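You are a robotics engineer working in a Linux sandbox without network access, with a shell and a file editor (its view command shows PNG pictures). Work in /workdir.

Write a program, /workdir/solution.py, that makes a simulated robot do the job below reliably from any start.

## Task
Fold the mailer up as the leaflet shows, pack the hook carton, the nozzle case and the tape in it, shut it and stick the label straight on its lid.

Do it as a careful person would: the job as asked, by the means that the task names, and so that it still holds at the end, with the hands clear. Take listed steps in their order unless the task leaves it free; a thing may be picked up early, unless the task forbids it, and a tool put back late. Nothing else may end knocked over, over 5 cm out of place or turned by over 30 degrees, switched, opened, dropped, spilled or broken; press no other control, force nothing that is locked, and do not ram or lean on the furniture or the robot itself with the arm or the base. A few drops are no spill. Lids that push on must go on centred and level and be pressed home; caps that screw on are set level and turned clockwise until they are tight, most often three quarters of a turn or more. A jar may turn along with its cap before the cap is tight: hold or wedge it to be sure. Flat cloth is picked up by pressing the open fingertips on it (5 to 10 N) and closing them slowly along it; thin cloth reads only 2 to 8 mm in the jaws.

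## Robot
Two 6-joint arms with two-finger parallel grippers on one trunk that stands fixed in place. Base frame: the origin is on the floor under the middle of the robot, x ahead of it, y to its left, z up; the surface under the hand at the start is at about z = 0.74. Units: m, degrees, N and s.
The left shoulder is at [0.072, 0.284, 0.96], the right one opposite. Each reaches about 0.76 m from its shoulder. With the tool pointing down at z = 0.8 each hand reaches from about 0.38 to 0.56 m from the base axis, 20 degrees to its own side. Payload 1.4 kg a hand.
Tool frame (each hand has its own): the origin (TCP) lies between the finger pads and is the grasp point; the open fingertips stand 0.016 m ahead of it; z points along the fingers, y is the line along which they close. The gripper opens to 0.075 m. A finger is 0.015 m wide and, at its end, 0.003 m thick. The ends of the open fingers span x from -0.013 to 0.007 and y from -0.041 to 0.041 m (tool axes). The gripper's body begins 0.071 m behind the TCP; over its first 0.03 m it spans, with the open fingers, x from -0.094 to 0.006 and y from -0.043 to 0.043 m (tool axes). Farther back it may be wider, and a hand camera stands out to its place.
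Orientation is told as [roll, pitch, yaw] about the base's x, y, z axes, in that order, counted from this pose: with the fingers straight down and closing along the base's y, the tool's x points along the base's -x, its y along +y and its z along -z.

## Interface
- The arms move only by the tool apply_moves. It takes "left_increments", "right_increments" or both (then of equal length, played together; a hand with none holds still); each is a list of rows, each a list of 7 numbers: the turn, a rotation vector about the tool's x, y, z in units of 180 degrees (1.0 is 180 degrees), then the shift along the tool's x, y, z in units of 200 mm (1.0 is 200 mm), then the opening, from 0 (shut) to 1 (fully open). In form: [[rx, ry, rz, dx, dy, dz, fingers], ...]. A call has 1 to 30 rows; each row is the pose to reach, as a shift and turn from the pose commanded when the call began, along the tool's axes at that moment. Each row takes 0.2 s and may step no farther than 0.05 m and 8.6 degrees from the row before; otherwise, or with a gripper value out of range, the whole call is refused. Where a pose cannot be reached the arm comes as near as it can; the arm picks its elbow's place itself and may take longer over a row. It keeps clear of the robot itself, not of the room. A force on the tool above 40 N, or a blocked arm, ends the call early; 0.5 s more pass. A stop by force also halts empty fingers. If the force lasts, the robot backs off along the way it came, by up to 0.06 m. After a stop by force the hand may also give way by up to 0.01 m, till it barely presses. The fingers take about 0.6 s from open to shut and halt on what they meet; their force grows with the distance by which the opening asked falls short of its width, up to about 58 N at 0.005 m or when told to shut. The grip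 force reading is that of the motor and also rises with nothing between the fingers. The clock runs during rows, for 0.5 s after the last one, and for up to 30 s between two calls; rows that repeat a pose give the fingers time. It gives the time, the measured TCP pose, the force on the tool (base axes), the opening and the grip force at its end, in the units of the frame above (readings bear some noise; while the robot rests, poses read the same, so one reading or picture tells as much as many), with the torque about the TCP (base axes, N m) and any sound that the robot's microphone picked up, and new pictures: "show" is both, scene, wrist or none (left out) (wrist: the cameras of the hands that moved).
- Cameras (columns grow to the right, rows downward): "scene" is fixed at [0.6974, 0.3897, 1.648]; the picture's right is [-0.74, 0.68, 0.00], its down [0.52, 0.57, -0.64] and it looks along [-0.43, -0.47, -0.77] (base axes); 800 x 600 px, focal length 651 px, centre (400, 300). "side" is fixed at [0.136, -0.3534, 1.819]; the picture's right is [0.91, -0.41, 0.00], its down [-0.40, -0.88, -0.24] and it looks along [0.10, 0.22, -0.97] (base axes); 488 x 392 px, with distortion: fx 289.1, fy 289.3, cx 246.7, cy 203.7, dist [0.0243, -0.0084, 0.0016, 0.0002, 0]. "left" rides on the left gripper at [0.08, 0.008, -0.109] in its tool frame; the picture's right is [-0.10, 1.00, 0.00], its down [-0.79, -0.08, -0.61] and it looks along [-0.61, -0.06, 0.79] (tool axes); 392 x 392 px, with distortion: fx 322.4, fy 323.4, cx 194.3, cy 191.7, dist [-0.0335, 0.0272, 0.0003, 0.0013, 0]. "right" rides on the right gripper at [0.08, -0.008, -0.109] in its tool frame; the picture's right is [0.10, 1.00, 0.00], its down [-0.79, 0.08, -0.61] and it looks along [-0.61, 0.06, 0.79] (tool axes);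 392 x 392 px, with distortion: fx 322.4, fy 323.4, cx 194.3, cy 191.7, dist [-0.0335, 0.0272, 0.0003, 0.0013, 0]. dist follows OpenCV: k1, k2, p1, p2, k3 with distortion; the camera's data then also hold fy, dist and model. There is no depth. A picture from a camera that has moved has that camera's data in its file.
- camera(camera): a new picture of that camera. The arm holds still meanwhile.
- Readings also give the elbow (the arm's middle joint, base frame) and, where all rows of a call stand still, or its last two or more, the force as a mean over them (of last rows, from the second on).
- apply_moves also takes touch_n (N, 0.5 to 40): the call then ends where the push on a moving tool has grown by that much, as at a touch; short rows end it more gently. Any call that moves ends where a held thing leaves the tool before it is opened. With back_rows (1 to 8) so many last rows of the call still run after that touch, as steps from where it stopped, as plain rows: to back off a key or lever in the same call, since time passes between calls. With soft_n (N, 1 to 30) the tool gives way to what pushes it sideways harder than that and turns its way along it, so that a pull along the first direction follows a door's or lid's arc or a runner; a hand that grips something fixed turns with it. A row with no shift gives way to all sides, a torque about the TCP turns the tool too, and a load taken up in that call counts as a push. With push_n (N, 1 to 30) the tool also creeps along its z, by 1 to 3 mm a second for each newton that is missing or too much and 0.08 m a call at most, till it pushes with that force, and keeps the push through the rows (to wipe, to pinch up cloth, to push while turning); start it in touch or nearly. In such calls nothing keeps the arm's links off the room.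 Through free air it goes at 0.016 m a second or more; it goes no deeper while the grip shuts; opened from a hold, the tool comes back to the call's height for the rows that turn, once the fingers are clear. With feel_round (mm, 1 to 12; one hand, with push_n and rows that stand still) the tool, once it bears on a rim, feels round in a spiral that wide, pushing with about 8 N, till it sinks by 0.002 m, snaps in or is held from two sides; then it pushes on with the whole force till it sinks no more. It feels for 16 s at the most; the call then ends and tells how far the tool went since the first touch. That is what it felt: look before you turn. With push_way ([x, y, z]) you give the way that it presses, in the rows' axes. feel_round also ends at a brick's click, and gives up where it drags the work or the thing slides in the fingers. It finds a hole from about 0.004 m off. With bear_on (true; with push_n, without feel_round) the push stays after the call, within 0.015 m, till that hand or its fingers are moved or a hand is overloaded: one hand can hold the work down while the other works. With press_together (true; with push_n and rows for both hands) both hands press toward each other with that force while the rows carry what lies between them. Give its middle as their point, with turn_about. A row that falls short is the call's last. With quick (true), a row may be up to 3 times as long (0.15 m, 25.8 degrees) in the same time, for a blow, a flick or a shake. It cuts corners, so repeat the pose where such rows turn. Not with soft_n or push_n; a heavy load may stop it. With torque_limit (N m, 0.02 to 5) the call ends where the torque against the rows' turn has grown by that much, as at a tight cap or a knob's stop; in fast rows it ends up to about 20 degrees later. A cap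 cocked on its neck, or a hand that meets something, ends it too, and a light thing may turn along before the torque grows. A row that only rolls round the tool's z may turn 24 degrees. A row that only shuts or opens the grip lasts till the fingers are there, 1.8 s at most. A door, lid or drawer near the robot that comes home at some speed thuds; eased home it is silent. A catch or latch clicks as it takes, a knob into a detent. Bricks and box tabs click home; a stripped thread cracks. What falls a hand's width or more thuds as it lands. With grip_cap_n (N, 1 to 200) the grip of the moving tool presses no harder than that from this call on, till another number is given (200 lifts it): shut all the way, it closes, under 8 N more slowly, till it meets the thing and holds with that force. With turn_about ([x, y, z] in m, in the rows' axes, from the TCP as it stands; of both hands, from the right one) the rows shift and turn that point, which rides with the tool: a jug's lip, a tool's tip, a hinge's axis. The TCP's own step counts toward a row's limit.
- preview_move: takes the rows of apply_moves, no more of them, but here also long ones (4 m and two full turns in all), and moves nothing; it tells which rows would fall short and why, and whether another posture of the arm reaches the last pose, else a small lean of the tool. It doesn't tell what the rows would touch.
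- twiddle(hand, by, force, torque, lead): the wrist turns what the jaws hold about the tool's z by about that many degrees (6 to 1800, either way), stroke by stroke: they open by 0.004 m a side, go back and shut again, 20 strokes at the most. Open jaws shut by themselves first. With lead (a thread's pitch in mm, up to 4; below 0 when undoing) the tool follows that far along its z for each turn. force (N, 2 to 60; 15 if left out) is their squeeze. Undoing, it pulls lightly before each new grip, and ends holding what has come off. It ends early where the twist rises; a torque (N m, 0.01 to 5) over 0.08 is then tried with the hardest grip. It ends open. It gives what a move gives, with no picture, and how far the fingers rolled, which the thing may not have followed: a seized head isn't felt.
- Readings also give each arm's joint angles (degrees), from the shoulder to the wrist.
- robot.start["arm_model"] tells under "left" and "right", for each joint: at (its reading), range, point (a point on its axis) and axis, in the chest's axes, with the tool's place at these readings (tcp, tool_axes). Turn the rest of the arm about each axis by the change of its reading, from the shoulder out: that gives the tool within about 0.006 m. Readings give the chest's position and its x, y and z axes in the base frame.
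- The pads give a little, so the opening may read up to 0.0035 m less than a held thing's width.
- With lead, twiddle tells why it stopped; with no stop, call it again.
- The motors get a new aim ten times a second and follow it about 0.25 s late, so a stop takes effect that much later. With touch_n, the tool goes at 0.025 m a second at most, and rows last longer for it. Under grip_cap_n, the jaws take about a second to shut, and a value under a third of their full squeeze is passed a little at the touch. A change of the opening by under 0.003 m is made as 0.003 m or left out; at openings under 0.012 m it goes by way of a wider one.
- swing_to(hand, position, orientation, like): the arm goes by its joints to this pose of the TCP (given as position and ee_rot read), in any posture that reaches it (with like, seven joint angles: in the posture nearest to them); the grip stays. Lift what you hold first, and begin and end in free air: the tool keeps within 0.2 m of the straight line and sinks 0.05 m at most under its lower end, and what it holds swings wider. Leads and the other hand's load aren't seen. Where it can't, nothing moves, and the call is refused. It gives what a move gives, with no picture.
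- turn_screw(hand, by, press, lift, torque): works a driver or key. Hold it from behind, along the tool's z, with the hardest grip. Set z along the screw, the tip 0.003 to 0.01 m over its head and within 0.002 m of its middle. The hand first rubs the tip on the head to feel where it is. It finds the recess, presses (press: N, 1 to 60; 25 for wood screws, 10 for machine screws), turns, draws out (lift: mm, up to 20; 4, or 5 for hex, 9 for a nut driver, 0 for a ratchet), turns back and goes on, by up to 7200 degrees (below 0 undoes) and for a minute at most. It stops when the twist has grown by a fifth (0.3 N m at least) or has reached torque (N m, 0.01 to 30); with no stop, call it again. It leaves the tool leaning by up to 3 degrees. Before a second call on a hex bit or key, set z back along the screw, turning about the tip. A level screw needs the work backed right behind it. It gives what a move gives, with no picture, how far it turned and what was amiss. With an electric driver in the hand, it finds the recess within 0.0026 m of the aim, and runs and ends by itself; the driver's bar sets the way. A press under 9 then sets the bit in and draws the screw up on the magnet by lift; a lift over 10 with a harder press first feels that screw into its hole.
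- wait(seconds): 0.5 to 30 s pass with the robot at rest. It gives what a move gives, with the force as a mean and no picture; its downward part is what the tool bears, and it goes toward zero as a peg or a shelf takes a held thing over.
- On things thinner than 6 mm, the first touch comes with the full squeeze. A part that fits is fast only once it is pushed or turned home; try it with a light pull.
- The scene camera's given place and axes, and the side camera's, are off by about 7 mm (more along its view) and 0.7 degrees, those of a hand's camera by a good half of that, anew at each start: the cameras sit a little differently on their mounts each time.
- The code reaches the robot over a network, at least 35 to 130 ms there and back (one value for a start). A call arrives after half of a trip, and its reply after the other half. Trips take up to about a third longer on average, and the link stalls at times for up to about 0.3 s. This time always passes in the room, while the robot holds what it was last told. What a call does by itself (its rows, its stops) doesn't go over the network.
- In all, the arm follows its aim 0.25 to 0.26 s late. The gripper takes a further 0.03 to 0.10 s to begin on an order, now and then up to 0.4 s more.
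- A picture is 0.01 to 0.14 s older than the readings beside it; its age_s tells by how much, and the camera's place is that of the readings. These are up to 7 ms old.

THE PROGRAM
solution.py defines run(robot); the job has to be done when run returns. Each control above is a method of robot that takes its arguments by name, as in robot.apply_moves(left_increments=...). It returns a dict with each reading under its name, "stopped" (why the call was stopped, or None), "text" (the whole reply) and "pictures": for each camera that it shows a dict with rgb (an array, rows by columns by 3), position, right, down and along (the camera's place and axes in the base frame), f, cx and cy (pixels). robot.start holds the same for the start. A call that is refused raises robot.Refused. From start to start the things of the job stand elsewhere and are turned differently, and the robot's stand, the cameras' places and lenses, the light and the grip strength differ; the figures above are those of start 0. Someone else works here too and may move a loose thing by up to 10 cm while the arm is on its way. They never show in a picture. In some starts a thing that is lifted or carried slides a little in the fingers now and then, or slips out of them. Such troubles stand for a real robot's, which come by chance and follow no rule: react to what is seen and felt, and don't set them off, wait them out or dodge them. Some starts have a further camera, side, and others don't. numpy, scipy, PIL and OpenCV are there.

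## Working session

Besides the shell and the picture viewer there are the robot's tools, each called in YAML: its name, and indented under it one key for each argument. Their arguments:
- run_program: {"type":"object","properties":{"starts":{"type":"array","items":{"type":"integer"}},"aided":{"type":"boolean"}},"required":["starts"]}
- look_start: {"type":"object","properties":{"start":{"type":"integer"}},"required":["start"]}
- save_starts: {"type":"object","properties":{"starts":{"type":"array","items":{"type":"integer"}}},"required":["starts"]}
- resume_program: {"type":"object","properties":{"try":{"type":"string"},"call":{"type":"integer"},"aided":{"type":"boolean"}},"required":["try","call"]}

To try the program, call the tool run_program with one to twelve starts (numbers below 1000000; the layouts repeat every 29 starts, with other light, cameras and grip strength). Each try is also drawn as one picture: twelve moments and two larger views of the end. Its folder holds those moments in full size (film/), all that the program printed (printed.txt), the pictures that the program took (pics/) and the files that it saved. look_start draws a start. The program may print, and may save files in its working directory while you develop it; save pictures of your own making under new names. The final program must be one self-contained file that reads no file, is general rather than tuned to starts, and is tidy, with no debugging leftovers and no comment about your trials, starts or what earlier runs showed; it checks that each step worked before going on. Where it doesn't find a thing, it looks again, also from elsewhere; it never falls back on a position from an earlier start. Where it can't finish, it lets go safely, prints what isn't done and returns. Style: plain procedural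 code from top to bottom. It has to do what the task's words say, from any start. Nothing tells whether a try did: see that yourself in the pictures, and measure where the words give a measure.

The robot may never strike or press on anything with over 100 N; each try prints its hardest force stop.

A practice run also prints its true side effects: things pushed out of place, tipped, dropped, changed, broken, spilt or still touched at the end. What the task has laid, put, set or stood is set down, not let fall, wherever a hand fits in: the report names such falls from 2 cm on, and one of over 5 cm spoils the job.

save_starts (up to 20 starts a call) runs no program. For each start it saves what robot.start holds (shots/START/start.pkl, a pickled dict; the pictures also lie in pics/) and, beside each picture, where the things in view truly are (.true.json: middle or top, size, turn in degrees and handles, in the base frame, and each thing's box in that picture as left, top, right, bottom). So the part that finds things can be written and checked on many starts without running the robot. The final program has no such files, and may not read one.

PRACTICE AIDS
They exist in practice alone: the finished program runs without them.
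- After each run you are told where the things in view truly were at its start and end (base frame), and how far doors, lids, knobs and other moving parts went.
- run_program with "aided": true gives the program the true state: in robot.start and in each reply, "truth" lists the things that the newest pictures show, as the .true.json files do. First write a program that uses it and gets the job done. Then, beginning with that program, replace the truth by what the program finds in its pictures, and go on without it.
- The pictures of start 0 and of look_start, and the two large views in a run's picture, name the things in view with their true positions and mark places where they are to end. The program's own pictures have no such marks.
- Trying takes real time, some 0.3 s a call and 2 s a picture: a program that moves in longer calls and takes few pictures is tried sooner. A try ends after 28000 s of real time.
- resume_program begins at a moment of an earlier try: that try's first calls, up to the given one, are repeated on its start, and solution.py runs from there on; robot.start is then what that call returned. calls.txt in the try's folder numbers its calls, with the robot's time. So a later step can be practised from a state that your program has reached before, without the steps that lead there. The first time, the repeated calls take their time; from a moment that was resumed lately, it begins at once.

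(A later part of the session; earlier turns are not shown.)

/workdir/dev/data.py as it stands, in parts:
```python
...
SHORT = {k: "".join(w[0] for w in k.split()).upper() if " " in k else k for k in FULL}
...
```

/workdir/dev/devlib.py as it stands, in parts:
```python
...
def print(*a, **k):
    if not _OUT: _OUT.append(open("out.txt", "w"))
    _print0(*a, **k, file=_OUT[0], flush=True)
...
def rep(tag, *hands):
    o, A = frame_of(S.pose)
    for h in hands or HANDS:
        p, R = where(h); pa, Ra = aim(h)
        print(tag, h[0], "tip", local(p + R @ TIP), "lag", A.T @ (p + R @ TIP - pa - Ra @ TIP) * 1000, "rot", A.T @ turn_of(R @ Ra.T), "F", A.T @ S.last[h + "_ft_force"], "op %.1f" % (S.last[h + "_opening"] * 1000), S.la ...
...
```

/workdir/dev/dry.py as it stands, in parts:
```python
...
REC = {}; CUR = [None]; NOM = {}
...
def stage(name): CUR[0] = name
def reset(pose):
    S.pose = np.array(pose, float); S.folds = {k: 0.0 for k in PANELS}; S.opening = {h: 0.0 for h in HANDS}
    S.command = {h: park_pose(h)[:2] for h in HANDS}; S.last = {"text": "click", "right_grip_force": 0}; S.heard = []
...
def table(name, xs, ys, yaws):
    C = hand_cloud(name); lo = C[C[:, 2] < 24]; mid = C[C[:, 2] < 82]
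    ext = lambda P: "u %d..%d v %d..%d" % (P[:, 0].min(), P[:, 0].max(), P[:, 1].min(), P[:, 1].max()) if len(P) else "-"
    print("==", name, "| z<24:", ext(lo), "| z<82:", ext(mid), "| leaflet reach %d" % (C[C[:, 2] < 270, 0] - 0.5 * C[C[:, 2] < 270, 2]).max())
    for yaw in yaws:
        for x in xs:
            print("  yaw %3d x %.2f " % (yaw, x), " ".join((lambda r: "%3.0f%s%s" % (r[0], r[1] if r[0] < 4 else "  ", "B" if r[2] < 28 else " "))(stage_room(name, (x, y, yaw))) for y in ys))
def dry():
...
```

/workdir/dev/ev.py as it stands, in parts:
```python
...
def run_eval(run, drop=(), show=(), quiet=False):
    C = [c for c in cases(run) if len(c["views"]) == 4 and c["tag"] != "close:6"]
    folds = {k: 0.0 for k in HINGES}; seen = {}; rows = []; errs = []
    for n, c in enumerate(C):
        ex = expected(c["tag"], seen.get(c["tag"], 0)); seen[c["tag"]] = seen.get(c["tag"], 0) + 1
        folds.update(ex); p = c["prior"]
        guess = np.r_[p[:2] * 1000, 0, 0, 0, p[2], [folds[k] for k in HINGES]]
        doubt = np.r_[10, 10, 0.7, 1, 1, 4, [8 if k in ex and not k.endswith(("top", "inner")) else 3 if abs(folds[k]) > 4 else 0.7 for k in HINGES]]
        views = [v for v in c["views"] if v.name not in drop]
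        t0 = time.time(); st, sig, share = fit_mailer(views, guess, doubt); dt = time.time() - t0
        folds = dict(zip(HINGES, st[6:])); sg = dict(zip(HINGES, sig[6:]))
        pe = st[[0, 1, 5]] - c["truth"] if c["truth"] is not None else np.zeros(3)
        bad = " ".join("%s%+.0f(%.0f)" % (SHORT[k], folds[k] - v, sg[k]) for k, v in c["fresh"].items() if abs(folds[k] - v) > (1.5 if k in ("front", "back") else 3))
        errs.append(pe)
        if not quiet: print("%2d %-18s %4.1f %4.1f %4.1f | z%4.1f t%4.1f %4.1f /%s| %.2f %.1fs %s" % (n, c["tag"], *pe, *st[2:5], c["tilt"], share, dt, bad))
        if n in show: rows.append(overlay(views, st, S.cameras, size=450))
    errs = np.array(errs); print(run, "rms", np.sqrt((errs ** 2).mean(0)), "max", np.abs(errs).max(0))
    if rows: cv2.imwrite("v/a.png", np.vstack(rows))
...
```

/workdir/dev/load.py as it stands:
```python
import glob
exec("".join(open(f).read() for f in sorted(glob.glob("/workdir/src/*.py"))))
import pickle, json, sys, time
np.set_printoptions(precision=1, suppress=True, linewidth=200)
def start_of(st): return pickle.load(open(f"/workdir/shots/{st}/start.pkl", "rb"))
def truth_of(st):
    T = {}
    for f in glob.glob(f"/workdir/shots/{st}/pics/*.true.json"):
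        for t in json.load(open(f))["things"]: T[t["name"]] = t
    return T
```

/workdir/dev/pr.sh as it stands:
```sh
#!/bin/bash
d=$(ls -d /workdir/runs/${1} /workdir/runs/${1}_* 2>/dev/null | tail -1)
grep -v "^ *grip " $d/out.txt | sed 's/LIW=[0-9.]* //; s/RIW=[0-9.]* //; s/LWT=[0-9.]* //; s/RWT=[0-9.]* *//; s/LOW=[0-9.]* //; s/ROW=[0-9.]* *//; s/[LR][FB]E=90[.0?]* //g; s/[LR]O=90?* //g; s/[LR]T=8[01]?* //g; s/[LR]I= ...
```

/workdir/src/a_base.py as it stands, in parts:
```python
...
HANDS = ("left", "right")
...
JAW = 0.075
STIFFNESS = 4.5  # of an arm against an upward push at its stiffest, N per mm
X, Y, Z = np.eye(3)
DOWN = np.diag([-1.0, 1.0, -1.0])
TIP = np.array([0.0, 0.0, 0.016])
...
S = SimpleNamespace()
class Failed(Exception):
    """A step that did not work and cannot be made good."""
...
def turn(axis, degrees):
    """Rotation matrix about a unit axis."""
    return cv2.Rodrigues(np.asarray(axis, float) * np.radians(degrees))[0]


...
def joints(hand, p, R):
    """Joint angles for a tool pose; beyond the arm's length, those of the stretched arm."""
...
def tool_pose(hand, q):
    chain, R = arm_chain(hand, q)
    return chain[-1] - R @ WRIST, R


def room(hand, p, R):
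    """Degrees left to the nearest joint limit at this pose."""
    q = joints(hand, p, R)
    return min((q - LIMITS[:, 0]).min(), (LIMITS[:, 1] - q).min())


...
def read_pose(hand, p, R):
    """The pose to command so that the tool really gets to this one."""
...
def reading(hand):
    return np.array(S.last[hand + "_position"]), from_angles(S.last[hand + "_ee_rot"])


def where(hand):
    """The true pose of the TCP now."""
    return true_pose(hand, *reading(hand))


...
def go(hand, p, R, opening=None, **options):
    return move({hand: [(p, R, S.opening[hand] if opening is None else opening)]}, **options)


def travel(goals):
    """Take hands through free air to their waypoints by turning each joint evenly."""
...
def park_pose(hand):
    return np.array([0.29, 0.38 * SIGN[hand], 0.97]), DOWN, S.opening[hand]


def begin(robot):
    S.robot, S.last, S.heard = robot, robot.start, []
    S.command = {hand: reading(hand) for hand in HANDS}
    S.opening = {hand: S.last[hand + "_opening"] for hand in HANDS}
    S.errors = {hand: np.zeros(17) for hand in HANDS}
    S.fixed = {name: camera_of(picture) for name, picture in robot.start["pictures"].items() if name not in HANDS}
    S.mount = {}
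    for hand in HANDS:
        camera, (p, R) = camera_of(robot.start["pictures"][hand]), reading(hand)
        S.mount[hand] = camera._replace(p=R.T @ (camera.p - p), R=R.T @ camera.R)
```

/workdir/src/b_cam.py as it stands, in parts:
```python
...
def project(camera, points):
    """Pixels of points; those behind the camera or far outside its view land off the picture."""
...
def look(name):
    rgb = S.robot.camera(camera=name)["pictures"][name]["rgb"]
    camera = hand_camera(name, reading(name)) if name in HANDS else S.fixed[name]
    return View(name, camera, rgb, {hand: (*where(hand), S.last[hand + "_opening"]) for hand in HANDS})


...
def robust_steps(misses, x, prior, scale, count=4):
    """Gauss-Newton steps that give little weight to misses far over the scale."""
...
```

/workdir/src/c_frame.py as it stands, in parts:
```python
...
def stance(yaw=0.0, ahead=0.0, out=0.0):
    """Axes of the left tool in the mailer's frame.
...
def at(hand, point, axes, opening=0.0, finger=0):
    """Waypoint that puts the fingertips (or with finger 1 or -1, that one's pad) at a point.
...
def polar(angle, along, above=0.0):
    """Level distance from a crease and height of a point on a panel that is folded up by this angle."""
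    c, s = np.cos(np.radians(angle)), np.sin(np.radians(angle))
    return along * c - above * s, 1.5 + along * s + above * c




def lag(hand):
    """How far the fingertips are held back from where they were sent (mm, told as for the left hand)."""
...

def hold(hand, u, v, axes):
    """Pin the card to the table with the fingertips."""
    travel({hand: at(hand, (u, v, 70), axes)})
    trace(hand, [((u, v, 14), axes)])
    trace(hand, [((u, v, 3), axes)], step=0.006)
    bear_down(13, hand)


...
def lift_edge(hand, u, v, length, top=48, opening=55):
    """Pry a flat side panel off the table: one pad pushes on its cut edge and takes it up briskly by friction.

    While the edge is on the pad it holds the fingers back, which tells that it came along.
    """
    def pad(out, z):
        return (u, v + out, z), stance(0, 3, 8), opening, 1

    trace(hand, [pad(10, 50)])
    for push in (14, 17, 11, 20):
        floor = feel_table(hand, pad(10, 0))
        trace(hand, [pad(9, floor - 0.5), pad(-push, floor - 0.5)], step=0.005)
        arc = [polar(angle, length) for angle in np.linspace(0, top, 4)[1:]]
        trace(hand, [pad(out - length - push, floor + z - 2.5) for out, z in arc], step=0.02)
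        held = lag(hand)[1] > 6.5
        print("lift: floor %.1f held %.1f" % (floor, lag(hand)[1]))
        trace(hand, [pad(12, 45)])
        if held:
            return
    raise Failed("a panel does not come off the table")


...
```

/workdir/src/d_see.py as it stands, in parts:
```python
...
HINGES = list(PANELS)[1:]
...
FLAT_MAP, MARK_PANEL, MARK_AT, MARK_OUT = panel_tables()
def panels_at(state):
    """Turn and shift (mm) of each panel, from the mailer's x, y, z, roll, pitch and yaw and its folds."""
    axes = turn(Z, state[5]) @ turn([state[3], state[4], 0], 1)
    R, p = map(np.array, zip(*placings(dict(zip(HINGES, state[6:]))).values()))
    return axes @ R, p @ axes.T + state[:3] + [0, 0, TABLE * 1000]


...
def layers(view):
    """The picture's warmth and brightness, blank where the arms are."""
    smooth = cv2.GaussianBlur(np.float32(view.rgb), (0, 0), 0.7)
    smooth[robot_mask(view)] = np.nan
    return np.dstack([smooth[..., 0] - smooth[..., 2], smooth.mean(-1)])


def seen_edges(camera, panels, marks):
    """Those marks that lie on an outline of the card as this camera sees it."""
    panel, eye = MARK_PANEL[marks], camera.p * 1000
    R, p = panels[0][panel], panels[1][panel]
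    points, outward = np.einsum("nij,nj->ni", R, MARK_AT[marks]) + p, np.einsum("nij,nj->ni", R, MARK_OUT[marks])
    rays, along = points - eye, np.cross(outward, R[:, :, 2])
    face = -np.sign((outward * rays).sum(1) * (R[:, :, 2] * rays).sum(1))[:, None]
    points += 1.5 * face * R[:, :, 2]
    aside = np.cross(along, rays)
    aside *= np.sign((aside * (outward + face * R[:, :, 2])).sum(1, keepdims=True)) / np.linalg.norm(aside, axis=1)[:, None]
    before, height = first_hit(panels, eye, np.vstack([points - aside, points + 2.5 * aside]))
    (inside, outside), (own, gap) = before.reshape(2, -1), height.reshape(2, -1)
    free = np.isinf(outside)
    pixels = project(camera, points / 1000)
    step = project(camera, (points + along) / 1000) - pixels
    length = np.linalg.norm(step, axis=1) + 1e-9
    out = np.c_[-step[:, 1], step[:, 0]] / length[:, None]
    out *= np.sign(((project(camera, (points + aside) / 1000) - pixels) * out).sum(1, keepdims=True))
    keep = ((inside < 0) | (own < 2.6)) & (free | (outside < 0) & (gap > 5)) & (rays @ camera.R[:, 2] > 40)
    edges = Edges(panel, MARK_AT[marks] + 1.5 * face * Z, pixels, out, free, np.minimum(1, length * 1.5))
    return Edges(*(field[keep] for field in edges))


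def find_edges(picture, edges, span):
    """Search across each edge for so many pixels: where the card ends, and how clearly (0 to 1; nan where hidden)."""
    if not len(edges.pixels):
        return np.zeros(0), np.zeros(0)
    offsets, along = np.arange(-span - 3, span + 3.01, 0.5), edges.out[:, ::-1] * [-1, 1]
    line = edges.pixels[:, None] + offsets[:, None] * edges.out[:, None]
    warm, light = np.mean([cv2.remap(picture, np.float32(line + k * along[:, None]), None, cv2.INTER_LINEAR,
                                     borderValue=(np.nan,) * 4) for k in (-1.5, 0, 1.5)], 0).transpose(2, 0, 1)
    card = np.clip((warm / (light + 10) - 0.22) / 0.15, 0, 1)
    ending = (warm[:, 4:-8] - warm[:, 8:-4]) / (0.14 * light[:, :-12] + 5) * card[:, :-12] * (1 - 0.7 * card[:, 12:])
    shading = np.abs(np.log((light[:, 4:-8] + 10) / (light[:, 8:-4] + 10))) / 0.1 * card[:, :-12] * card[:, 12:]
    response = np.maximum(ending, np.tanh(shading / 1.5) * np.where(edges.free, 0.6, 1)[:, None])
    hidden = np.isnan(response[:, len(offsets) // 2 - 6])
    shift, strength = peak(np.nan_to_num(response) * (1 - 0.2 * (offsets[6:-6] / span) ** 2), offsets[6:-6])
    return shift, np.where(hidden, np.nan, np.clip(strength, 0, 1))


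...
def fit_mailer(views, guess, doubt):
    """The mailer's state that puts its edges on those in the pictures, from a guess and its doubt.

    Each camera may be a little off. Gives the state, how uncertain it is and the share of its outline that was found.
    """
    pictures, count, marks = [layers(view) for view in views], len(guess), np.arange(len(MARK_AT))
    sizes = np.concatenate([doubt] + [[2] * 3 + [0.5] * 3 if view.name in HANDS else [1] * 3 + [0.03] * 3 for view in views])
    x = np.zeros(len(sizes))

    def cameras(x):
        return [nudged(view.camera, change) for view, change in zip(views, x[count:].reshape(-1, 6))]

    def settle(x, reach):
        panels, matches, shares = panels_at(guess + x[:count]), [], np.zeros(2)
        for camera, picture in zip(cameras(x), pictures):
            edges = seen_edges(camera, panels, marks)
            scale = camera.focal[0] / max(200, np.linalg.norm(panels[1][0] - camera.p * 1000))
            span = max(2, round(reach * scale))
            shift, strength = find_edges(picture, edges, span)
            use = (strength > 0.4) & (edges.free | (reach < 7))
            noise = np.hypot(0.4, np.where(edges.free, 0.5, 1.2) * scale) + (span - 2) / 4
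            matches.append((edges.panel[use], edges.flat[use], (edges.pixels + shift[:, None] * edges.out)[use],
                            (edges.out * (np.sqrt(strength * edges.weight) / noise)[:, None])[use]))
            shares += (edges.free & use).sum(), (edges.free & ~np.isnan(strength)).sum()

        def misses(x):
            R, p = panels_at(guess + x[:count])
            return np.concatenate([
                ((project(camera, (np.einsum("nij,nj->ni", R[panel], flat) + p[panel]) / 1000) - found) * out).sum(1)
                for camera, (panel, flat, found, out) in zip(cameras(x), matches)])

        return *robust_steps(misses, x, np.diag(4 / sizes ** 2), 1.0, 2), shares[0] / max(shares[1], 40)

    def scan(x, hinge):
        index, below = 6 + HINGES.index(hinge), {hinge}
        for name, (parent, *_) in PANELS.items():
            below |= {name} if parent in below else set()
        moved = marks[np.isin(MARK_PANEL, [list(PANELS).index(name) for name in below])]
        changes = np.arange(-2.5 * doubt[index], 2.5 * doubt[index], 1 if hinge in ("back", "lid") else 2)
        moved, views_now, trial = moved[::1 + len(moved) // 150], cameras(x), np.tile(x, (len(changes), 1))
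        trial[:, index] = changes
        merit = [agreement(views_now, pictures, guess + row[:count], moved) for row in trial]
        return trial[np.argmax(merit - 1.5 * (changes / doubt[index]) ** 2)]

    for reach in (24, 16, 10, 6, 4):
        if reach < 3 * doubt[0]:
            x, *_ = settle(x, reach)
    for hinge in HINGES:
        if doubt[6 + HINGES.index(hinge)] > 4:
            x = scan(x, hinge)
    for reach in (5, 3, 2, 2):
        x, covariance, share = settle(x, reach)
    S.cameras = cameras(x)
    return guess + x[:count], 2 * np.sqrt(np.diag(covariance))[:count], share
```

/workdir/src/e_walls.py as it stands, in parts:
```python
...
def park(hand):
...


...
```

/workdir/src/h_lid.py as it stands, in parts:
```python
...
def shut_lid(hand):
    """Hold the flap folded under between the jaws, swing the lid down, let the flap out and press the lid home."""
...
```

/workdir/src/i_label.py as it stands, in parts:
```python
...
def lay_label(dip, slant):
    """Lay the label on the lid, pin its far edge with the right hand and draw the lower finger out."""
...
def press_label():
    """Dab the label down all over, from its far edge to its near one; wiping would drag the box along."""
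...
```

```bash
cd /workdir && cat dev/dry.py; dev/pr.sh 115_start17 | tail -22; grep -A3 "^pack" runs/115_start1/out.txt runs/115_start21/out.txt | grep -v "^--" | cut -c1-130 | grep -v pack:
```

```text
exec(open("/workdir/dev/geo.py").read())
REC = {}; CUR = [None]; NOM = {}
def rep(*a): pass
def peek(*a): pass
def lab(*a): pass
def checkpoint(*a): pass
def pause(s): pass
def locate(tag=""): S.folds.update(NOM.get(tag, {}))
def lag(hand): return np.array([0, 7.0, 7.4])
def bear_down(*a): pass
def insist(*a): pass
def where(hand): return S.command[hand]
def aim(hand): return S.command[hand]
def read_pose(hand, p, R): return p, R
def true_pose(hand, p, R, e=None): return p, R
SKIP = [False]
def send(rows, **kw):
    o, A = frame_of(S.pose)
    for h, way in rows.items():
        if not SKIP[0]:
            for p, R, op in way: REC.setdefault(CUR[0], []).append((h, A.T @ (p - o), A.T @ R, op, S.pose.copy()))
        S.command[h] = way[-1][:2]; S.opening[h] = way[-1][2]
def travel(goals):
    for h, g in goals.items(): S.command[h] = g[:2]; S.opening[h] = g[2]
def park(hand): S.command[hand] = park_pose(hand)[:2]
_mv = move
def move(ways, **kw):
    for h in ways:
        if np.linalg.norm(S.command[h][0] - park_pose(h)[0]) < 1e-6: S.command[h] = ways[h][0][:2]
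    return _mv(ways, **kw)
def stage(name): CUR[0] = name
def reset(pose):
    S.pose = np.array(pose, float); S.folds = {k: 0.0 for k in PANELS}; S.opening = {h: 0.0 for h in HANDS}
    S.command = {h: park_pose(h)[:2] for h in HANDS}; S.last = {"text": "click", "right_grip_force": 0}; S.heard = []
def joints_v(hand, P, R):
    s = SIGN[hand]; w = P + R @ WRIST - [0.06, 0.3 * s, 0.96]; hd = np.arctan2(w[:, 1], w[:, 0])
    out = np.c_[np.cos(hd), np.sin(hd), 0 * hd]; ac = np.c_[-out[:, 1], out[:, 0], 0 * hd]; z = R[:, :, 2]
    pitch = np.arctan2((z * out).sum(1), z[:, 2]) % (2 * np.pi)
    link = np.sin(pitch)[:, None] * out + np.cos(pitch)[:, None] * Z; hinge = -np.cos(pitch)[:, None] * out + np.sin(pitch)[:, None] * Z
    end = w - WRIST_LINK * link; r = (end * out).sum(1) - 0.02; h = end[:, 2]; fore = np.hypot(*FOREARM)
    bend = np.arccos(np.clip((r * r + h * h - UPPER_ARM ** 2 - fore ** 2) / (2 * UPPER_ARM * fore), -1, 1))
    sh = np.arctan2(r, h) - np.arctan2(fore * np.sin(bend), UPPER_ARM + fore * np.cos(bend)); el = bend + np.arctan2(FOREARM[1], FOREARM[0])
    lean = np.pi / 2 + s * np.arcsin(np.clip((z * ac).sum(1), -1, 1)); roll = s * np.arctan2(-(R[:, :, 1] * hinge).sum(1), -(R[:, :, 0] * hinge).sum(1))
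    return np.degrees(np.c_[-s * hd, sh, el, pitch - sh - el, lean, roll])
HP = np.vstack([_house[::7], _cyl[::9], _cam[::5], _brk[::4]]) / 1000
def stage_room(name, pose):
    o, A = frame_of(pose); best = (99, ""); bd = 999
    for h in HANDS:
        rows = [r for r in REC[name] if r[0] == h]
        if not rows: continue
        P = np.array([r[1] for r in rows]) @ A.T + o; R = A @ np.array([r[2] for r in rows]); q = joints_v(h, P, R)
        m = np.minimum(q - LIMITS[:, 0], LIMITS[:, 1] - q); i, j = np.unravel_index(m.argmin(), m.shape)
        best = min(best, (m.min(), "%s%d" % (h[0], j + 1)))
        bd = min(bd, body_dist((np.einsum("nij,kj->nki", R[::3], HP) + P[::3, None]).reshape(-1, 3) * 1000).min())
    return best[0], best[1], bd
def hand_cloud(name):
    C = []
    for h, p, R, op, _ in REC[name]:
        k = round(op * 1000)
        if k not in _F: _F[k] = finger_pts(k)
        C.append(np.vstack([HP * 1000, _F[k][::5]]) @ R.T + p * 1000)
    return np.vstack(C)
def table(name, xs, ys, yaws):
    C = hand_cloud(name); lo = C[C[:, 2] < 24]; mid = C[C[:, 2] < 82]
    ext = lambda P: "u %d..%d v %d..%d" % (P[:, 0].min(), P[:, 0].max(), P[:, 1].min(), P[:, 1].max()) if len(P) else "-"
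    print("==", name, "| z<24:", ext(lo), "| z<82:", ext(mid), "| leaflet reach %d" % (C[C[:, 2] < 270, 0] - 0.5 * C[C[:, 2] < 270, 2]).max())
    for yaw in yaws:
        for x in xs:
            print("  yaw %3d x %.2f " % (yaw, x), " ".join((lambda r: "%3.0f%s%s" % (r[0], r[1] if r[0] < 4 else "  ", "B" if r[2] < 28 else " "))(stage_room(name, (x, y, yaw))) for y in ys))
def dry():
    reset((0.33, 0, 0)); stage("take back"); take_ear("back", 0)
    trace("right", [ear_grip("back", angle, 50, 0) for angle in (0, 15, 30, 42, 54)], step=0.015)
    reset((0.43, 0, 18)); S.folds.update(back=81); stage("take front"); take_ear("front", 45)
    reset((0.39, 0, 0)); S.folds.update(back=80, front=90); stage("right side"); take_front_wall("left"); tilt_front_wall("left", 82); prepare_side("right")
    reset((0.39, 0, 0)); S.folds.update(back=69, front=81); stage("left side"); take_front_wall("right"); prepare_side("left")
    stage("lock"); S.folds.update(back=66); tilt_front_wall("right", 90); NOM["stood"] = dict(back=82); pinch_ears("left"); let_go("right", 45, 70); roll_side("right"); hold_side("right"); let_go("left", 28, 80); roll_side("left"); let_go("left", 30, 80); let_go("right", 30, 80)
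    reset((0.45, 0, 0)); S.folds.update(back=90, front=90); stage("flap"); take_side("left"); crease_flap()
    reset((0.41, 0, 0)); S.folds.update(back=90, front=90, lid=-9); stage("wings"); take_side("left"); crease_wing("right"); flatten_wing("right", 12); take_side("right"); leave_side("left"); crease_wing("left"); flatten_wing("left", 14); leave_side("right")
    reset((0.42, 0, 0)); S.folds.update(back=90, front=90, lid=-9, flap=75); stage("shut"); shut_lid("right")
    reset((0.42, 0, 0)); stage("label"); lay_label(30, 25)
if __name__ == "__main__":
    dry(); ys = np.arange(-0.18, 0.121, 0.03); print(" " * 17, " ".join("%6.2f" % y for y in ys))
    for n in sys.argv[1:]:
        table(n, (0.33, 0.36, 0.39, 0.42, 0.45), ys, (-15, 0, 15))
CK 1 call 162 t 208.1 wall 400
prepare_side:1 t223 moved [ 4.5 -9.5] 1 tilt 0 front=81 back=70 RFE=11 RBE=3? RW=-15
prepare_side:3 t241 moved [0. 0.] 0 tilt 0 front=81 back=61 RFE=11 RBE=77 RW=-15?
prepare_side:5 t258 moved [ 2. -0.] 0 tilt 0 front=81 back=61 RFE=80 RBE=77? RW=-15?
edge r tip [ -0.4 -187.2 52.3] lag [ -0.4 -13.2 -4.1] rot [-4. -0.1 -0.1] F [ 4.8 -2.2 -0.1] op 55.2 
prepare_side:7 t278 moved [0. 0.] 0 tilt 0 front=80 back=61? RFE=80 RBE=77? RW=-15? RO=43 RT=6
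prepare_sides:6 t283 moved [5.5 5.5] 1 tilt 0 front=79 back=61? RFE=80 RBE=77? RW=-15? RO=41 RT=6
prepare_side:1 t295 moved [4. 2.] 0 tilt 0 front=79 back=63 RFE=80 RBE=77 RW=-15? RO=41 RT=6
prepare_side:3 t314 moved [ 1. -0.] 0 tilt 0 front=79 back=62 RFE=80 RBE=77 RW=-15? RO=40 RT=6
prepare_side:5 t331 moved [ 5. -1.1] -2 tilt 0 front=78 back=63 LFE=85 RFE=80 RBE=77 RW=-15? RO=40 RT=6
edge l tip [ -0.4 187.7 54. ] lag [-0.4 13.7 -5.1] rot [ 3.9 -0.1 -0.6] F [-0.3 2.8 -0.2] op 55.2 
prepare_side:7 t350 moved [-0. 1.] 0 tilt 0 front=78 back=63? LFE=85 LO=43 LT=6 LI=2 RFE=80 RBE=77 RW=-15? RO=40 RT=6
CK 2 call 284 t 350.5 wall 867
lock_sides:2 t354 moved [-1. 1.] 1 tilt 0 front=89 back=63? LFE=85 LO=43 LT=6 LI=2 RFE=84 RBE=77 RW=-15? RO=39 RT=6
pinch_ears:18 t363 moved [1. 1.] 1 tilt 0 front=89 back=76 LFE=85 LBE=76 LO=43 LT=6 LI=2 RFE=83 RBE=77? RW=-15? RO=37 RT=6
 step l tip [12.5 88.9 11.5] lag [ 1.5 -1.1 2.4] rot [-0.1 -0.6 -0.4] F [-5.5 -0.1 10.7] op 2.8 
 step l tip [13.2 88.4 9.5] lag [ 2.2 -1.6 2.9] rot [-0.1 -0.8 -0.3] F [-5.6 1. 12.5] op 3.1 
pinch_ears:30 t368 moved [ 3. -1.] -1 tilt 0 front=89 back=76? LFE=91 LO=39 LT=6 RFE=82 RBE=80 RW=-15? RO=33 RT=6
lock_sides:5 t376 moved [2. 0.] 0 tilt 0 front=89 back=88 LFE=91 LBE=91 LO=39 LT=6 RFE=82? RBE=80? RW=-15? RO=33? RT=6
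slid LBE=90.6 LFE=90.8 RBE=89.4 RFE=89.4 
 r tip [ -0.8 -85.7 13.6] lag [ 7.2 4.3 11.6] rot [ 0.4 -1.7 -0.4] F [-4.9 -2.5 19.7] op 19.8 
FAILED the right wall does not lock
runs/115_start1/out.txt-   hook carton [10.5 48.6 11. ] yaw 0 tilt 0
runs/115_start1/out.txt-   nozzle case [ 112.7 -316.5   12. ] yaw -45 tilt 0
runs/115_start1/out.txt-   tape [ 163.6 -254.8   12. ] yaw -39 tilt 0
runs/115_start1/out.txt-   hook carton [10.3 51.6 11. ] yaw -1 tilt 0
runs/115_start1/out.txt-   nozzle case [ 6.1 -1.7 11. ] yaw 0 tilt 0
runs/115_start1/out.txt-   tape [ 163.6 -254.8   12. ] yaw -39 tilt 0
runs/115_start1/out.txt-   hook carton [11.5 52.1 11. ] yaw -1 tilt 0
runs/115_start1/out.txt-   nozzle case [ 8.4  3.1 11. ] yaw -2 tilt 0
runs/115_start1/out.txt-   tape [ -7.8 -55.5  11. ] yaw -42 tilt 0
runs/115_start21/out.txt-   hook carton [ 3.1 53.1 11. ] yaw 2 tilt 0
runs/115_start21/out.txt-   nozzle case [ -36.3 -268.7   12. ] yaw -71 tilt 0
runs/115_start21/out.txt-   tape [  36.1 -235.4   12. ] yaw -65 tilt 0
runs/115_start21/out.txt-   hook carton [ 3.1 53.1 11. ] yaw 2 tilt 0
runs/115_start21/out.txt-   nozzle case [ 6.9  3.1 11. ] yaw 0 tilt 0
runs/115_start21/out.txt-   tape [  36.1 -236.4   12. ] yaw -65 tilt 0
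runs/115_start21/out.txt-   hook carton [ 3. 53. 11.] yaw 1 tilt 0
runs/115_start21/out.txt-   nozzle case [ 8.  8. 11.] yaw 0 tilt 0
runs/115_start21/out.txt-   tape [  1. -49.  11.] yaw -59 tilt 0
```

```bash
cd /workdir && python3 dev/show.py 115_start17 "range(-5,0)" 330 5
```

```text
(no output)
```

View /workdir/v/a.png

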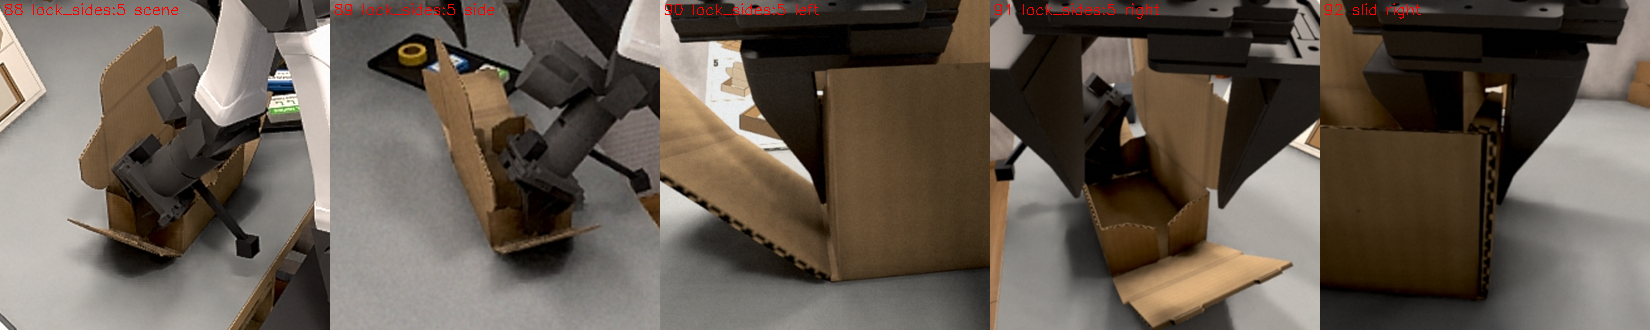

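```bash
cd /workdir && cat > dev/t23.py <<'EOF'
exec(open("/workdir/dev/dry.py").read().split('if __name__')[0])
def locate(*a, **k): pass
reset((0.42, 0, 0)); S.folds.update(back=90, front=90, lid=-9, flap=75); stage("shut"); shut_lid("right")
for d, sl in ((30, 10), (30, 20), (30, 30), (40, 20)):
    reset((0.42, 0, 0)); stage("label%d_%d" % (d, sl)); lay_label(d, sl)
reset((0.42, 0, 0)); stage("press"); press_label()
ys = np.arange(-0.15, 0.061, 0.03); print(" " * 17, " ".join("%6.2f" % y for y in ys))
for n in REC: table(n, (0.40, 0.43), ys, (-20, -10, 0))
EOF
python3 dev/t23.py
```

```text
                   -0.15  -0.12  -0.09  -0.06  -0.03   0.00   0.03   0.06
== shut | z<24: - | z<82: u -85..-25 v -12..15 | leaflet reach -15
  yaw -20 x 0.40   31     35     36     37     37     35     33     30   
  yaw -20 x 0.43   30     32     32     32     32     30     27     17   
  yaw -10 x 0.40   21     26     30     30     30     29     28     25   
  yaw -10 x 0.43   19     23     25     25     25     23     19      2r3 
  yaw   0 x 0.40   10     14     18     22     23     22     19     12   
  yaw   0 x 0.43    6     10     14     17     16     13      1r3  -11r3 
== label30_10 | z<24: - | z<82: u -124..46 v -52..128 | leaflet reach 37
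  yaw -20 x 0.40    8     10     12     14     16     12      8      5   
  yaw -20 x 0.43   10     12     14     16     18     18     14     12   
  yaw -10 x 0.40   -3l6   -1l6    1l6    3l6    5      8      7      3l3 
  yaw -10 x 0.43    0l6    2l6    4l6    6      8     11     12      9   
  yaw   0 x 0.40  -16l6  -15l6  -13l6  -10l6   -8l6   -5l6   -2l6    2l6 
  yaw   0 x 0.43  -12l6  -10l6   -8l6   -6l6   -3l6   -1l6    3l6    6   
== label30_20 | z<24: - | z<82: u -120..46 v -52..145 | leaflet reach 37
  yaw -20 x 0.40   12     13     15     17     17     13     11      8   
  yaw -20 x 0.43   14     15     17     19     22     20     17     15   
  yaw -10 x 0.40    3l6    5      6      8     11     10      6      3l3 
  yaw -10 x 0.43    5      7      9     11     13     15     12     10   
  yaw   0 x 0.40   -7l6   -6l6   -4l6   -2l6    0l6    3l6    4      1l3 
  yaw   0 x 0.43   -4l6   -3l6   -1l6    1l6    3l6    6      8      7   
== label30_30 | z<24: - | z<82: u -116..46 v -52..156 | leaflet reach 37
  yaw -20 x 0.40   14     16     18     20     20     17     15     14   
  yaw -20 x 0.43   16     18     19     22     24     24     22     21   
  yaw -10 x 0.40    7      8     10     12     14     11      8      7   
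  yaw -10 x 0.43    9     10     12     14     16     17     15     13   
  yaw   0 x 0.40   -1l6    0l6    2l6    3l6    5      7      3l3    1l3 
  yaw   0 x 0.43    1l6    2l6    4l6    6      8     10      9      7   
== label40_20 | z<24: - | z<82: u -37..46 v -52..40 | leaflet reach 37
  yaw -20 x 0.40    8     10     13     15     18     21     18     16   
  yaw -20 x 0.43   11     13     15     17     20     24     25     23   
  yaw -10 x 0.40   -2l6    0l6    2l6    5      7     10     14     11   
  yaw -10 x 0.43    1l6    3l6    5      7     10     13     16     18   
  yaw   0 x 0.40  -13l6  -11l6   -9l6   -7l6   -4l6   -1l6    2l6    6   
  yaw   0 x 0.43  -10l6   -8l6   -6l6   -4l6   -1l6    2l6    5      9   
== press | z<24: - | z<82: u -40..50 v -71..23 | leaflet reach 32
  yaw -20 x 0.40   46     46     46     46     45     43     39     32   
  yaw -20 x 0.43   46     45     45     44     41     38     30     16   
  yaw -10 x 0.40   45     45     45     45     44     42     38     28   
  yaw -10 x 0.43   44     44     44     43     40     36     25      8   
  yaw   0 x 0.40   43     44     44     44     43     40     35     23   
  yaw   0 x 0.43   42     42     42     41     38     32     20     -5r3 
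```

```bash
cd /workdir && cp -r src src_115 && python3 - <<'EOF'
import re
def sub(path, a, b, n=1):
    s = open(path).read(); assert s.count(a) >= 1, (path, a); open(path, "w").write(s.replace(a, b) if n == 0 else s.replace(a, b, n))

# ---- base
sub("src/a_base.py", "STIFFNESS = 4.5  # of an arm against an upward push at its stiffest, N per mm\n",
    "STIFFNESS = 4.5  # of an arm against an upward push at its stiffest, N per mm\nJOINT_STIFFNESS = np.array([250, 350, 170, 15, 14, 11])  # N m per radian\n")
sub("src/a_base.py", '''def true_pose(hand''', '''def clearance(p, R):
    """Distance from the gripper and its camera to the robot's platform and shoulders."""
    points = p + np.array([[-0.044, 0, -0.09], [-0.044, 0, -0.16], [-0.044, 0, -0.2], [0.07, 0, -0.12]]) @ R.T
    points[:, 1] = np.abs(points[:, 1])
    return min(np.linalg.norm(np.maximum(np.abs(points - centre) - half, 0), axis=1).min()
               for centre, half in (([0, 0, 0.82], [0.15, 0.432, 0.03]), ([0.06, 0.3, 0.92], [0.05, 0.05, 0.08])))


def reachable(hand, p, R):
    return room(hand, *read_pose(hand, p, R)) > 3 and clearance(p, R) > 0.068


def true_pose(hand''')
sub("src/a_base.py", '''def begin(robot):''', '''def park(*hands):
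    travel({hand: park_pose(hand) for hand in hands})


def begin(robot):''')
sub("src/e_walls.py", '''def park(hand):
    go(hand, *park_pose(hand), step=0.045)


''', "")

# ---- frame
sub("src/c_frame.py", '''    return along * c - above * s, 1.5 + along * s + above * c




def lag''', '''    return along * c - above * s, 1.5 + along * s + above * c


def lag''')
sub("src/c_frame.py", '''def hold(hand''', '''def lean_on(hand, force=16):
    """Press what the hand holds straight down on the table, by loading each joint with its share of the force."""
    q, missing = joints(hand, *reading(hand)), Z * force
    slopes = np.array([tool_pose(hand, q + 0.01 * e)[0] - tool_pose(hand, q)[0] for e in np.eye(6)]) / np.radians(0.01)
    for _ in range(3):
        q = q - np.degrees(slopes @ missing / JOINT_STIFFNESS)
        go(hand, *true_pose(hand, *tool_pose(hand, q)), step=0.01, swing=3)
        missing = Z * (force - S.last[hand + "_ft_force"][2]) * 0.7
        if missing[2] < 2.5:
            break
    rep("lean", hand)  #dev


def hold(hand''')
sub("src/c_frame.py", '''        print("lift: floor %.1f held %.1f" % (floor, lag(hand)[1]))\n''', '''        print("lift: floor %.1f held %.1f" % (floor, lag(hand)[1]))  #dev\n''')

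# ---- seeing
sub("src/d_see.py", '''    S.cameras = cameras(x)
    return guess + x[:count], 2 * np.sqrt(np.diag(covariance))[:count], share
''', '''    S.cameras = cameras(x)  #dev
    return guess + x[:count], share


def search_mailer(views, state):
    """The state shifted and turned to where most of the mailer lies on card in the pictures."""
    R, p = (part[MARK_PANEL] for part in panels_at(state))
    origin = np.r_[state[:2], 0]
    points = (np.einsum("nij,nj->ni", R, MARK_AT - 5 * MARK_OUT) + p - origin)[::5]
    shifts = np.array([(x, y, 0) for x in range(-128, 129, 8) for y in range(-128, 129, 8)])
    cards, best = [np.nan_to_num(card_colour(*layers(view).transpose(2, 0, 1)), nan=0.5) for view in views], (0, state)
    for yaw in range(-40, 41, 5):
        moved = (points @ turn(Z, yaw).T + shifts[:, None] + origin) / 1000
        score = sum(cv2.remap(card, np.float32(project(view.camera, moved)), None, cv2.INTER_NEAREST, borderValue=0.5).mean(1)
                    for view, card in zip(views, cards))
        if score.max() > best[0]:
            best = score.max(), state + np.r_[shifts[score.argmax()], 0, 0, yaw, np.zeros(len(HINGES))]
    return best[1]


def watch_pose(hand, from_front=False):
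    if from_front:
        return at(hand, (-70, 72, 160), stance(0, 28, 0), 75)
    return at(hand, (-30, 165, 140), stance(-60, 5, 22), 75)


def locate(*hands, worked=(), from_front=False):
    """Bring these hands' cameras to the mailer and measure its pose and folds.

    Worked gives the folds that were just made, with the angles that they should have.
    """
    S.folds.update(worked)
    doubt = np.r_[10, 10, 0.7, 1, 1, 4, [0.1 if hinge in S.locked else 8 if hinge in worked else
                                         3 if abs(S.folds[hinge]) > 4 else 1 for hinge in HINGES]]
    for _ in range(3):
        if hands:
            travel({hand: watch_pose(hand, from_front) for hand in hands})
        views = [look(name) for name in (*S.fixed, *HANDS)]
        guess = np.r_[S.pose[:2] * 1000, 0, 0, 0, S.pose[2], [S.folds[hinge] for hinge in HINGES]]
        state, share = fit_mailer(views, guess, doubt)
        if share < 0.8:
            print("wide search, share %.2f" % share)  #dev
            wide = fit_mailer(views, search_mailer(views, guess), np.where(doubt == 3, 8, doubt))
            state, share = max((state, share), wide, key=lambda fit: fit[1])
        S.share, S.state = share, state  #dev
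        if share > 0.6:
            S.pose, S.folds = np.r_[state[:2] / 1000, state[5]], dict(zip(HINGES, state[6:]))
            if np.linalg.norm(state[:2] - guess[:2]) < 45:
                return
    raise Failed("the mailer is not seen as it should be")
''')
sub("src/d_see.py", '''    card = np.clip((warm / (light + 10) - 0.22) / 0.15, 0, 1)
''', '''    card = card_colour(warm, light)
''')
sub("src/d_see.py", '''def seen_edges(''', '''def card_colour(warm, light):
    return np.clip((warm / (light + 10) - 0.22) / 0.15, 0, 1)


def seen_edges(''')
sub("src/d_see.py", "Each camera may be a little off. Gives the state, how uncertain it is and the share of its outline that was found.",
    "Each camera may be a little off. Gives the state and the share of its outline that was found.")
sub("src/d_see.py", "return *robust_steps(misses, x, np.diag(4 / sizes ** 2), 1.0, 2), shares[0] / max(shares[1], 40)",
    "return robust_steps(misses, x, np.diag(4 / sizes ** 2), 1.0, 2)[0], shares[0] / max(shares[1], 40)")
sub("src/d_see.py", "x, *_ = settle(x, reach)", "x, share = settle(x, reach)")
sub("src/d_see.py", "x, covariance, share = settle(x, reach)", "x, share = settle(x, reach)")
sub("src/d_see.py", '''        changes = np.arange(-2.5 * doubt[index], 2.5 * doubt[index], 1 if hinge in ("back", "lid") else 2)
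''', '''        changes = np.r_[-108:-20:4, -20:20:1 if hinge in ("back", "lid") else 2, 20:109:4]
        changes = changes[np.abs(guess[index] + changes - 45) < 75]
''')
sub("src/d_see.py", "np.argmax(merit - 1.5 * (changes / doubt[index]) ** 2)", "np.argmax(merit - 12 * changes ** 2 / (changes ** 2 + 400))")
sub("src/d_see.py", '''        if reach < 3 * doubt[0]:
            x, share = settle(x, reach)
''', '''        x, share = settle(x, reach)
''')
s = open("dev/ev.py").read()
s = s.replace("st, sig, share = fit_mailer", "st, share = fit_mailer").replace("; sg = dict(zip(HINGES, sig[6:]))", "").replace('"%s%+.0f(%.0f)" % (SHORT[k], folds[k] - v, sg[k])', '"%s%+.0f" % (SHORT[k], folds[k] - v)')
s = s.replace("if not quiet: print", "if bad or share < 0.85: print")
open("dev/ev.py", "w").write(s)
EOF
for r in 115_start1 115_start12 115_start17 115_start21; do python3 dev/ev.py $r side | cut -c1-22,55-; done
```

```text
14 lock_sides:2       2 /0| 0.97 0.6s LFE-5
15 pinch_ears:18      2 /0| 0.95 0.8s LFE-3 LBE+4 RO+5
16 pinch_ears:30      3 /0| 0.97 0.8s RO+8
17 lock_sides:5       2 /0| 0.97 0.5s front-6
18 lock_sides:10      0 /0| 0.96 0.8s front-4
19 lock_sides:15      4 /0| 0.95 0.8s LFE-7
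22 pack:5             3 /0| 0.97 0.5s LT-4
23 crease_lid:4       4 /1| 0.96 0.5s LFE-5 LT-4
24 crease_lid:8       1 /2| 0.96 0.8s LFE-4 LT-5
25 crease_lid:10      4 /2| 0.94 0.6s LFE-4 LT-6
26 crease_lid:12      7 /3| 0.95 0.6s LFE-4 LT-7
27 crease_lid:17      6 /1| 0.91 0.5s LFE-4 LT-6 RT-4
28 crease_lid:19      9 /1| 0.96 0.6s LT-6 RT-5
29 crease_lid:21      1 /1| 0.95 0.6s front+2 LT-5 RFE-3 RT-6
30 close:3            4 /0| 0.96 0.5s LT-6 RFE-3 RT-7
115_start1 rms [0.5 0.
 4 raise_front_wall:6 2 /1| 0.92 0.9s front+2
 6 prepare_side:3     1 /0| 0.96 0.8s RFE-3
13 prepare_side:7     2 /0| 0.98 0.6s LT+4
14 lock_sides:2       2 /0| 0.99 0.6s LFE-4
15 pinch_ears:18      0 /0| 0.96 0.8s LFE-5 RO+3
16 pinch_ears:30      1 /0| 0.91 0.8s LT+4 RBE-7 RO+4
17 lock_sides:5       0 /0| 0.93 0.5s front-2 LT+4
18 lock_sides:10      4 /0| 0.76 0.8s front-4 LT+3 RO-6
19 lock_sides:15      1 /0| 0.97 0.8s LFE-6 LBE-14 RO-7
115_start12 rms [0.6 1
 8 prepare_side:7     1 /0| 0.99 0.6s RFE-3
 9 prepare_sides:6    2 /0| 0.99 0.6s RFE-3
12 prepare_side:5     2 /0| 0.99 0.6s LFE-4
13 prepare_side:7     1 /0| 0.95 0.7s LT+5
14 lock_sides:2       1 /0| 0.96 0.7s LFE-3 LT+6
15 pinch_ears:18      2 /0| 0.96 0.8s RO+4
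16 pinch_ears:30      5 /0| 0.95 0.8s LT+3 RO+7
17 lock_sides:5       5 /0| 0.95 0.5s front-3 LT+3
115_start17 rms [1.  2
 4 raise_front_wall:6 8 /2| 0.92 0.9s front+2 RFE-4
12 prepare_side:5     2 /0| 0.98 0.6s LFE-4
15 pinch_ears:18      6 /0| 0.94 0.8s LBE+7
16 pinch_ears:30      1 /0| 0.95 0.8s RO+3
18 lock_sides:10      0 /0| 0.97 0.8s front-5
19 lock_sides:15      2 /0| 0.95 0.8s LBE-11
23 crease_lid:4       3 /0| 0.95 0.5s LFE-5 LBE-9 LT-7
24 crease_lid:8       4 /1| 0.68 0.8s LFE-5 LBE-6 LT-8
25 crease_lid:10      8 /2| 0.62 0.6s LFE-5 LBE-6 LT-8 RW+64
26 crease_lid:12      7 /2| 0.80 0.6s LFE-6 LBE-6 LT-9 RW+97
27 crease_lid:17      2 /0| 0.74 0.5s LFE-8 LT-8 RBE-3 RW+97 RT-4
28 crease_lid:19      7 /0| 0.78 0.6s LW+5 LT-7 RBE-3 RW+97 RT-5
29 crease_lid:21      2 /1| 0.78 0.6s LW+5 LT-7 RBE-3 RW+97 RT-7
30 close:3            1 /0| 0.81 0.5s LBE-9 LW+5 LT-7 RBE-3 RW+97 RT-8
115_start21 rms [0.9 0
```

```bash
cd /workdir && python3 dev/ev.py 115_start21 none "[24,25]" >/dev/null; dev/pr.sh 115_start21 | grep -A12 "^crease_lid:4"
```

```text
crease_lid:4 t525 moved [ 22.8 -11.3] 1 tilt 0 front=90 back=89 RW=-16 RT=82 RI=97?
ROOM right [22, 11, 0, -11]
STOP out of reach
SHORT out of reach ['right hand out of reach, approached as far as the arm can: row 19 (row 19: joint 4 at its end (1 is at the shoulder); s
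peak BW=86.2 FW=90.4 LBE=89.5 LFE=89.5 L=-36.0 RLW=-17.2
 l tip [-11.2 92.3 45.5] lag [17.2 -5.1 22.6] rot [-1.3 -5.3 1.5] F [-2.7 0.7 12.6] op 8.8 
 r tip [108.9 -50.1 138.7] lag [ 1.3 -0.1 9.1] rot [ 0.1 -2.3 -0.2] F [-0.2 -1.3 5.2] op 0.0 
crease_lid:8 t560 moved [14.8 -0.3] 1 tilt 1 front=90 back=89 RW=-16 RT=82 RI=97?
crease_lid:10 t577 moved [ 3. -1.] 0 tilt 2 front=90 back=89 RW=-15 RT=82 RI=97?
squeezed FW=90.0 LBE=89.5 LFE=89.5 L=-18.5 RLW=-15.9 
 r tip [ 51.7 -57.5 116.8] lag [-0.3 0.5 1.3] rot [ 0.2 -0.3 -0. ] F [-1.8 1.1 0.5] op 12.1 
crease_lid:12 t588 moved [2. 1.] 1 tilt 2 front=90 back=89 LI=100 RW=-16 RT=82 RI=97?
crease_lid:17 t620 moved [19.8 7.7] -0 tilt 0 front=90 back=89 lid=-18 LI=100? RW=-16 RT=84 RI=97
```

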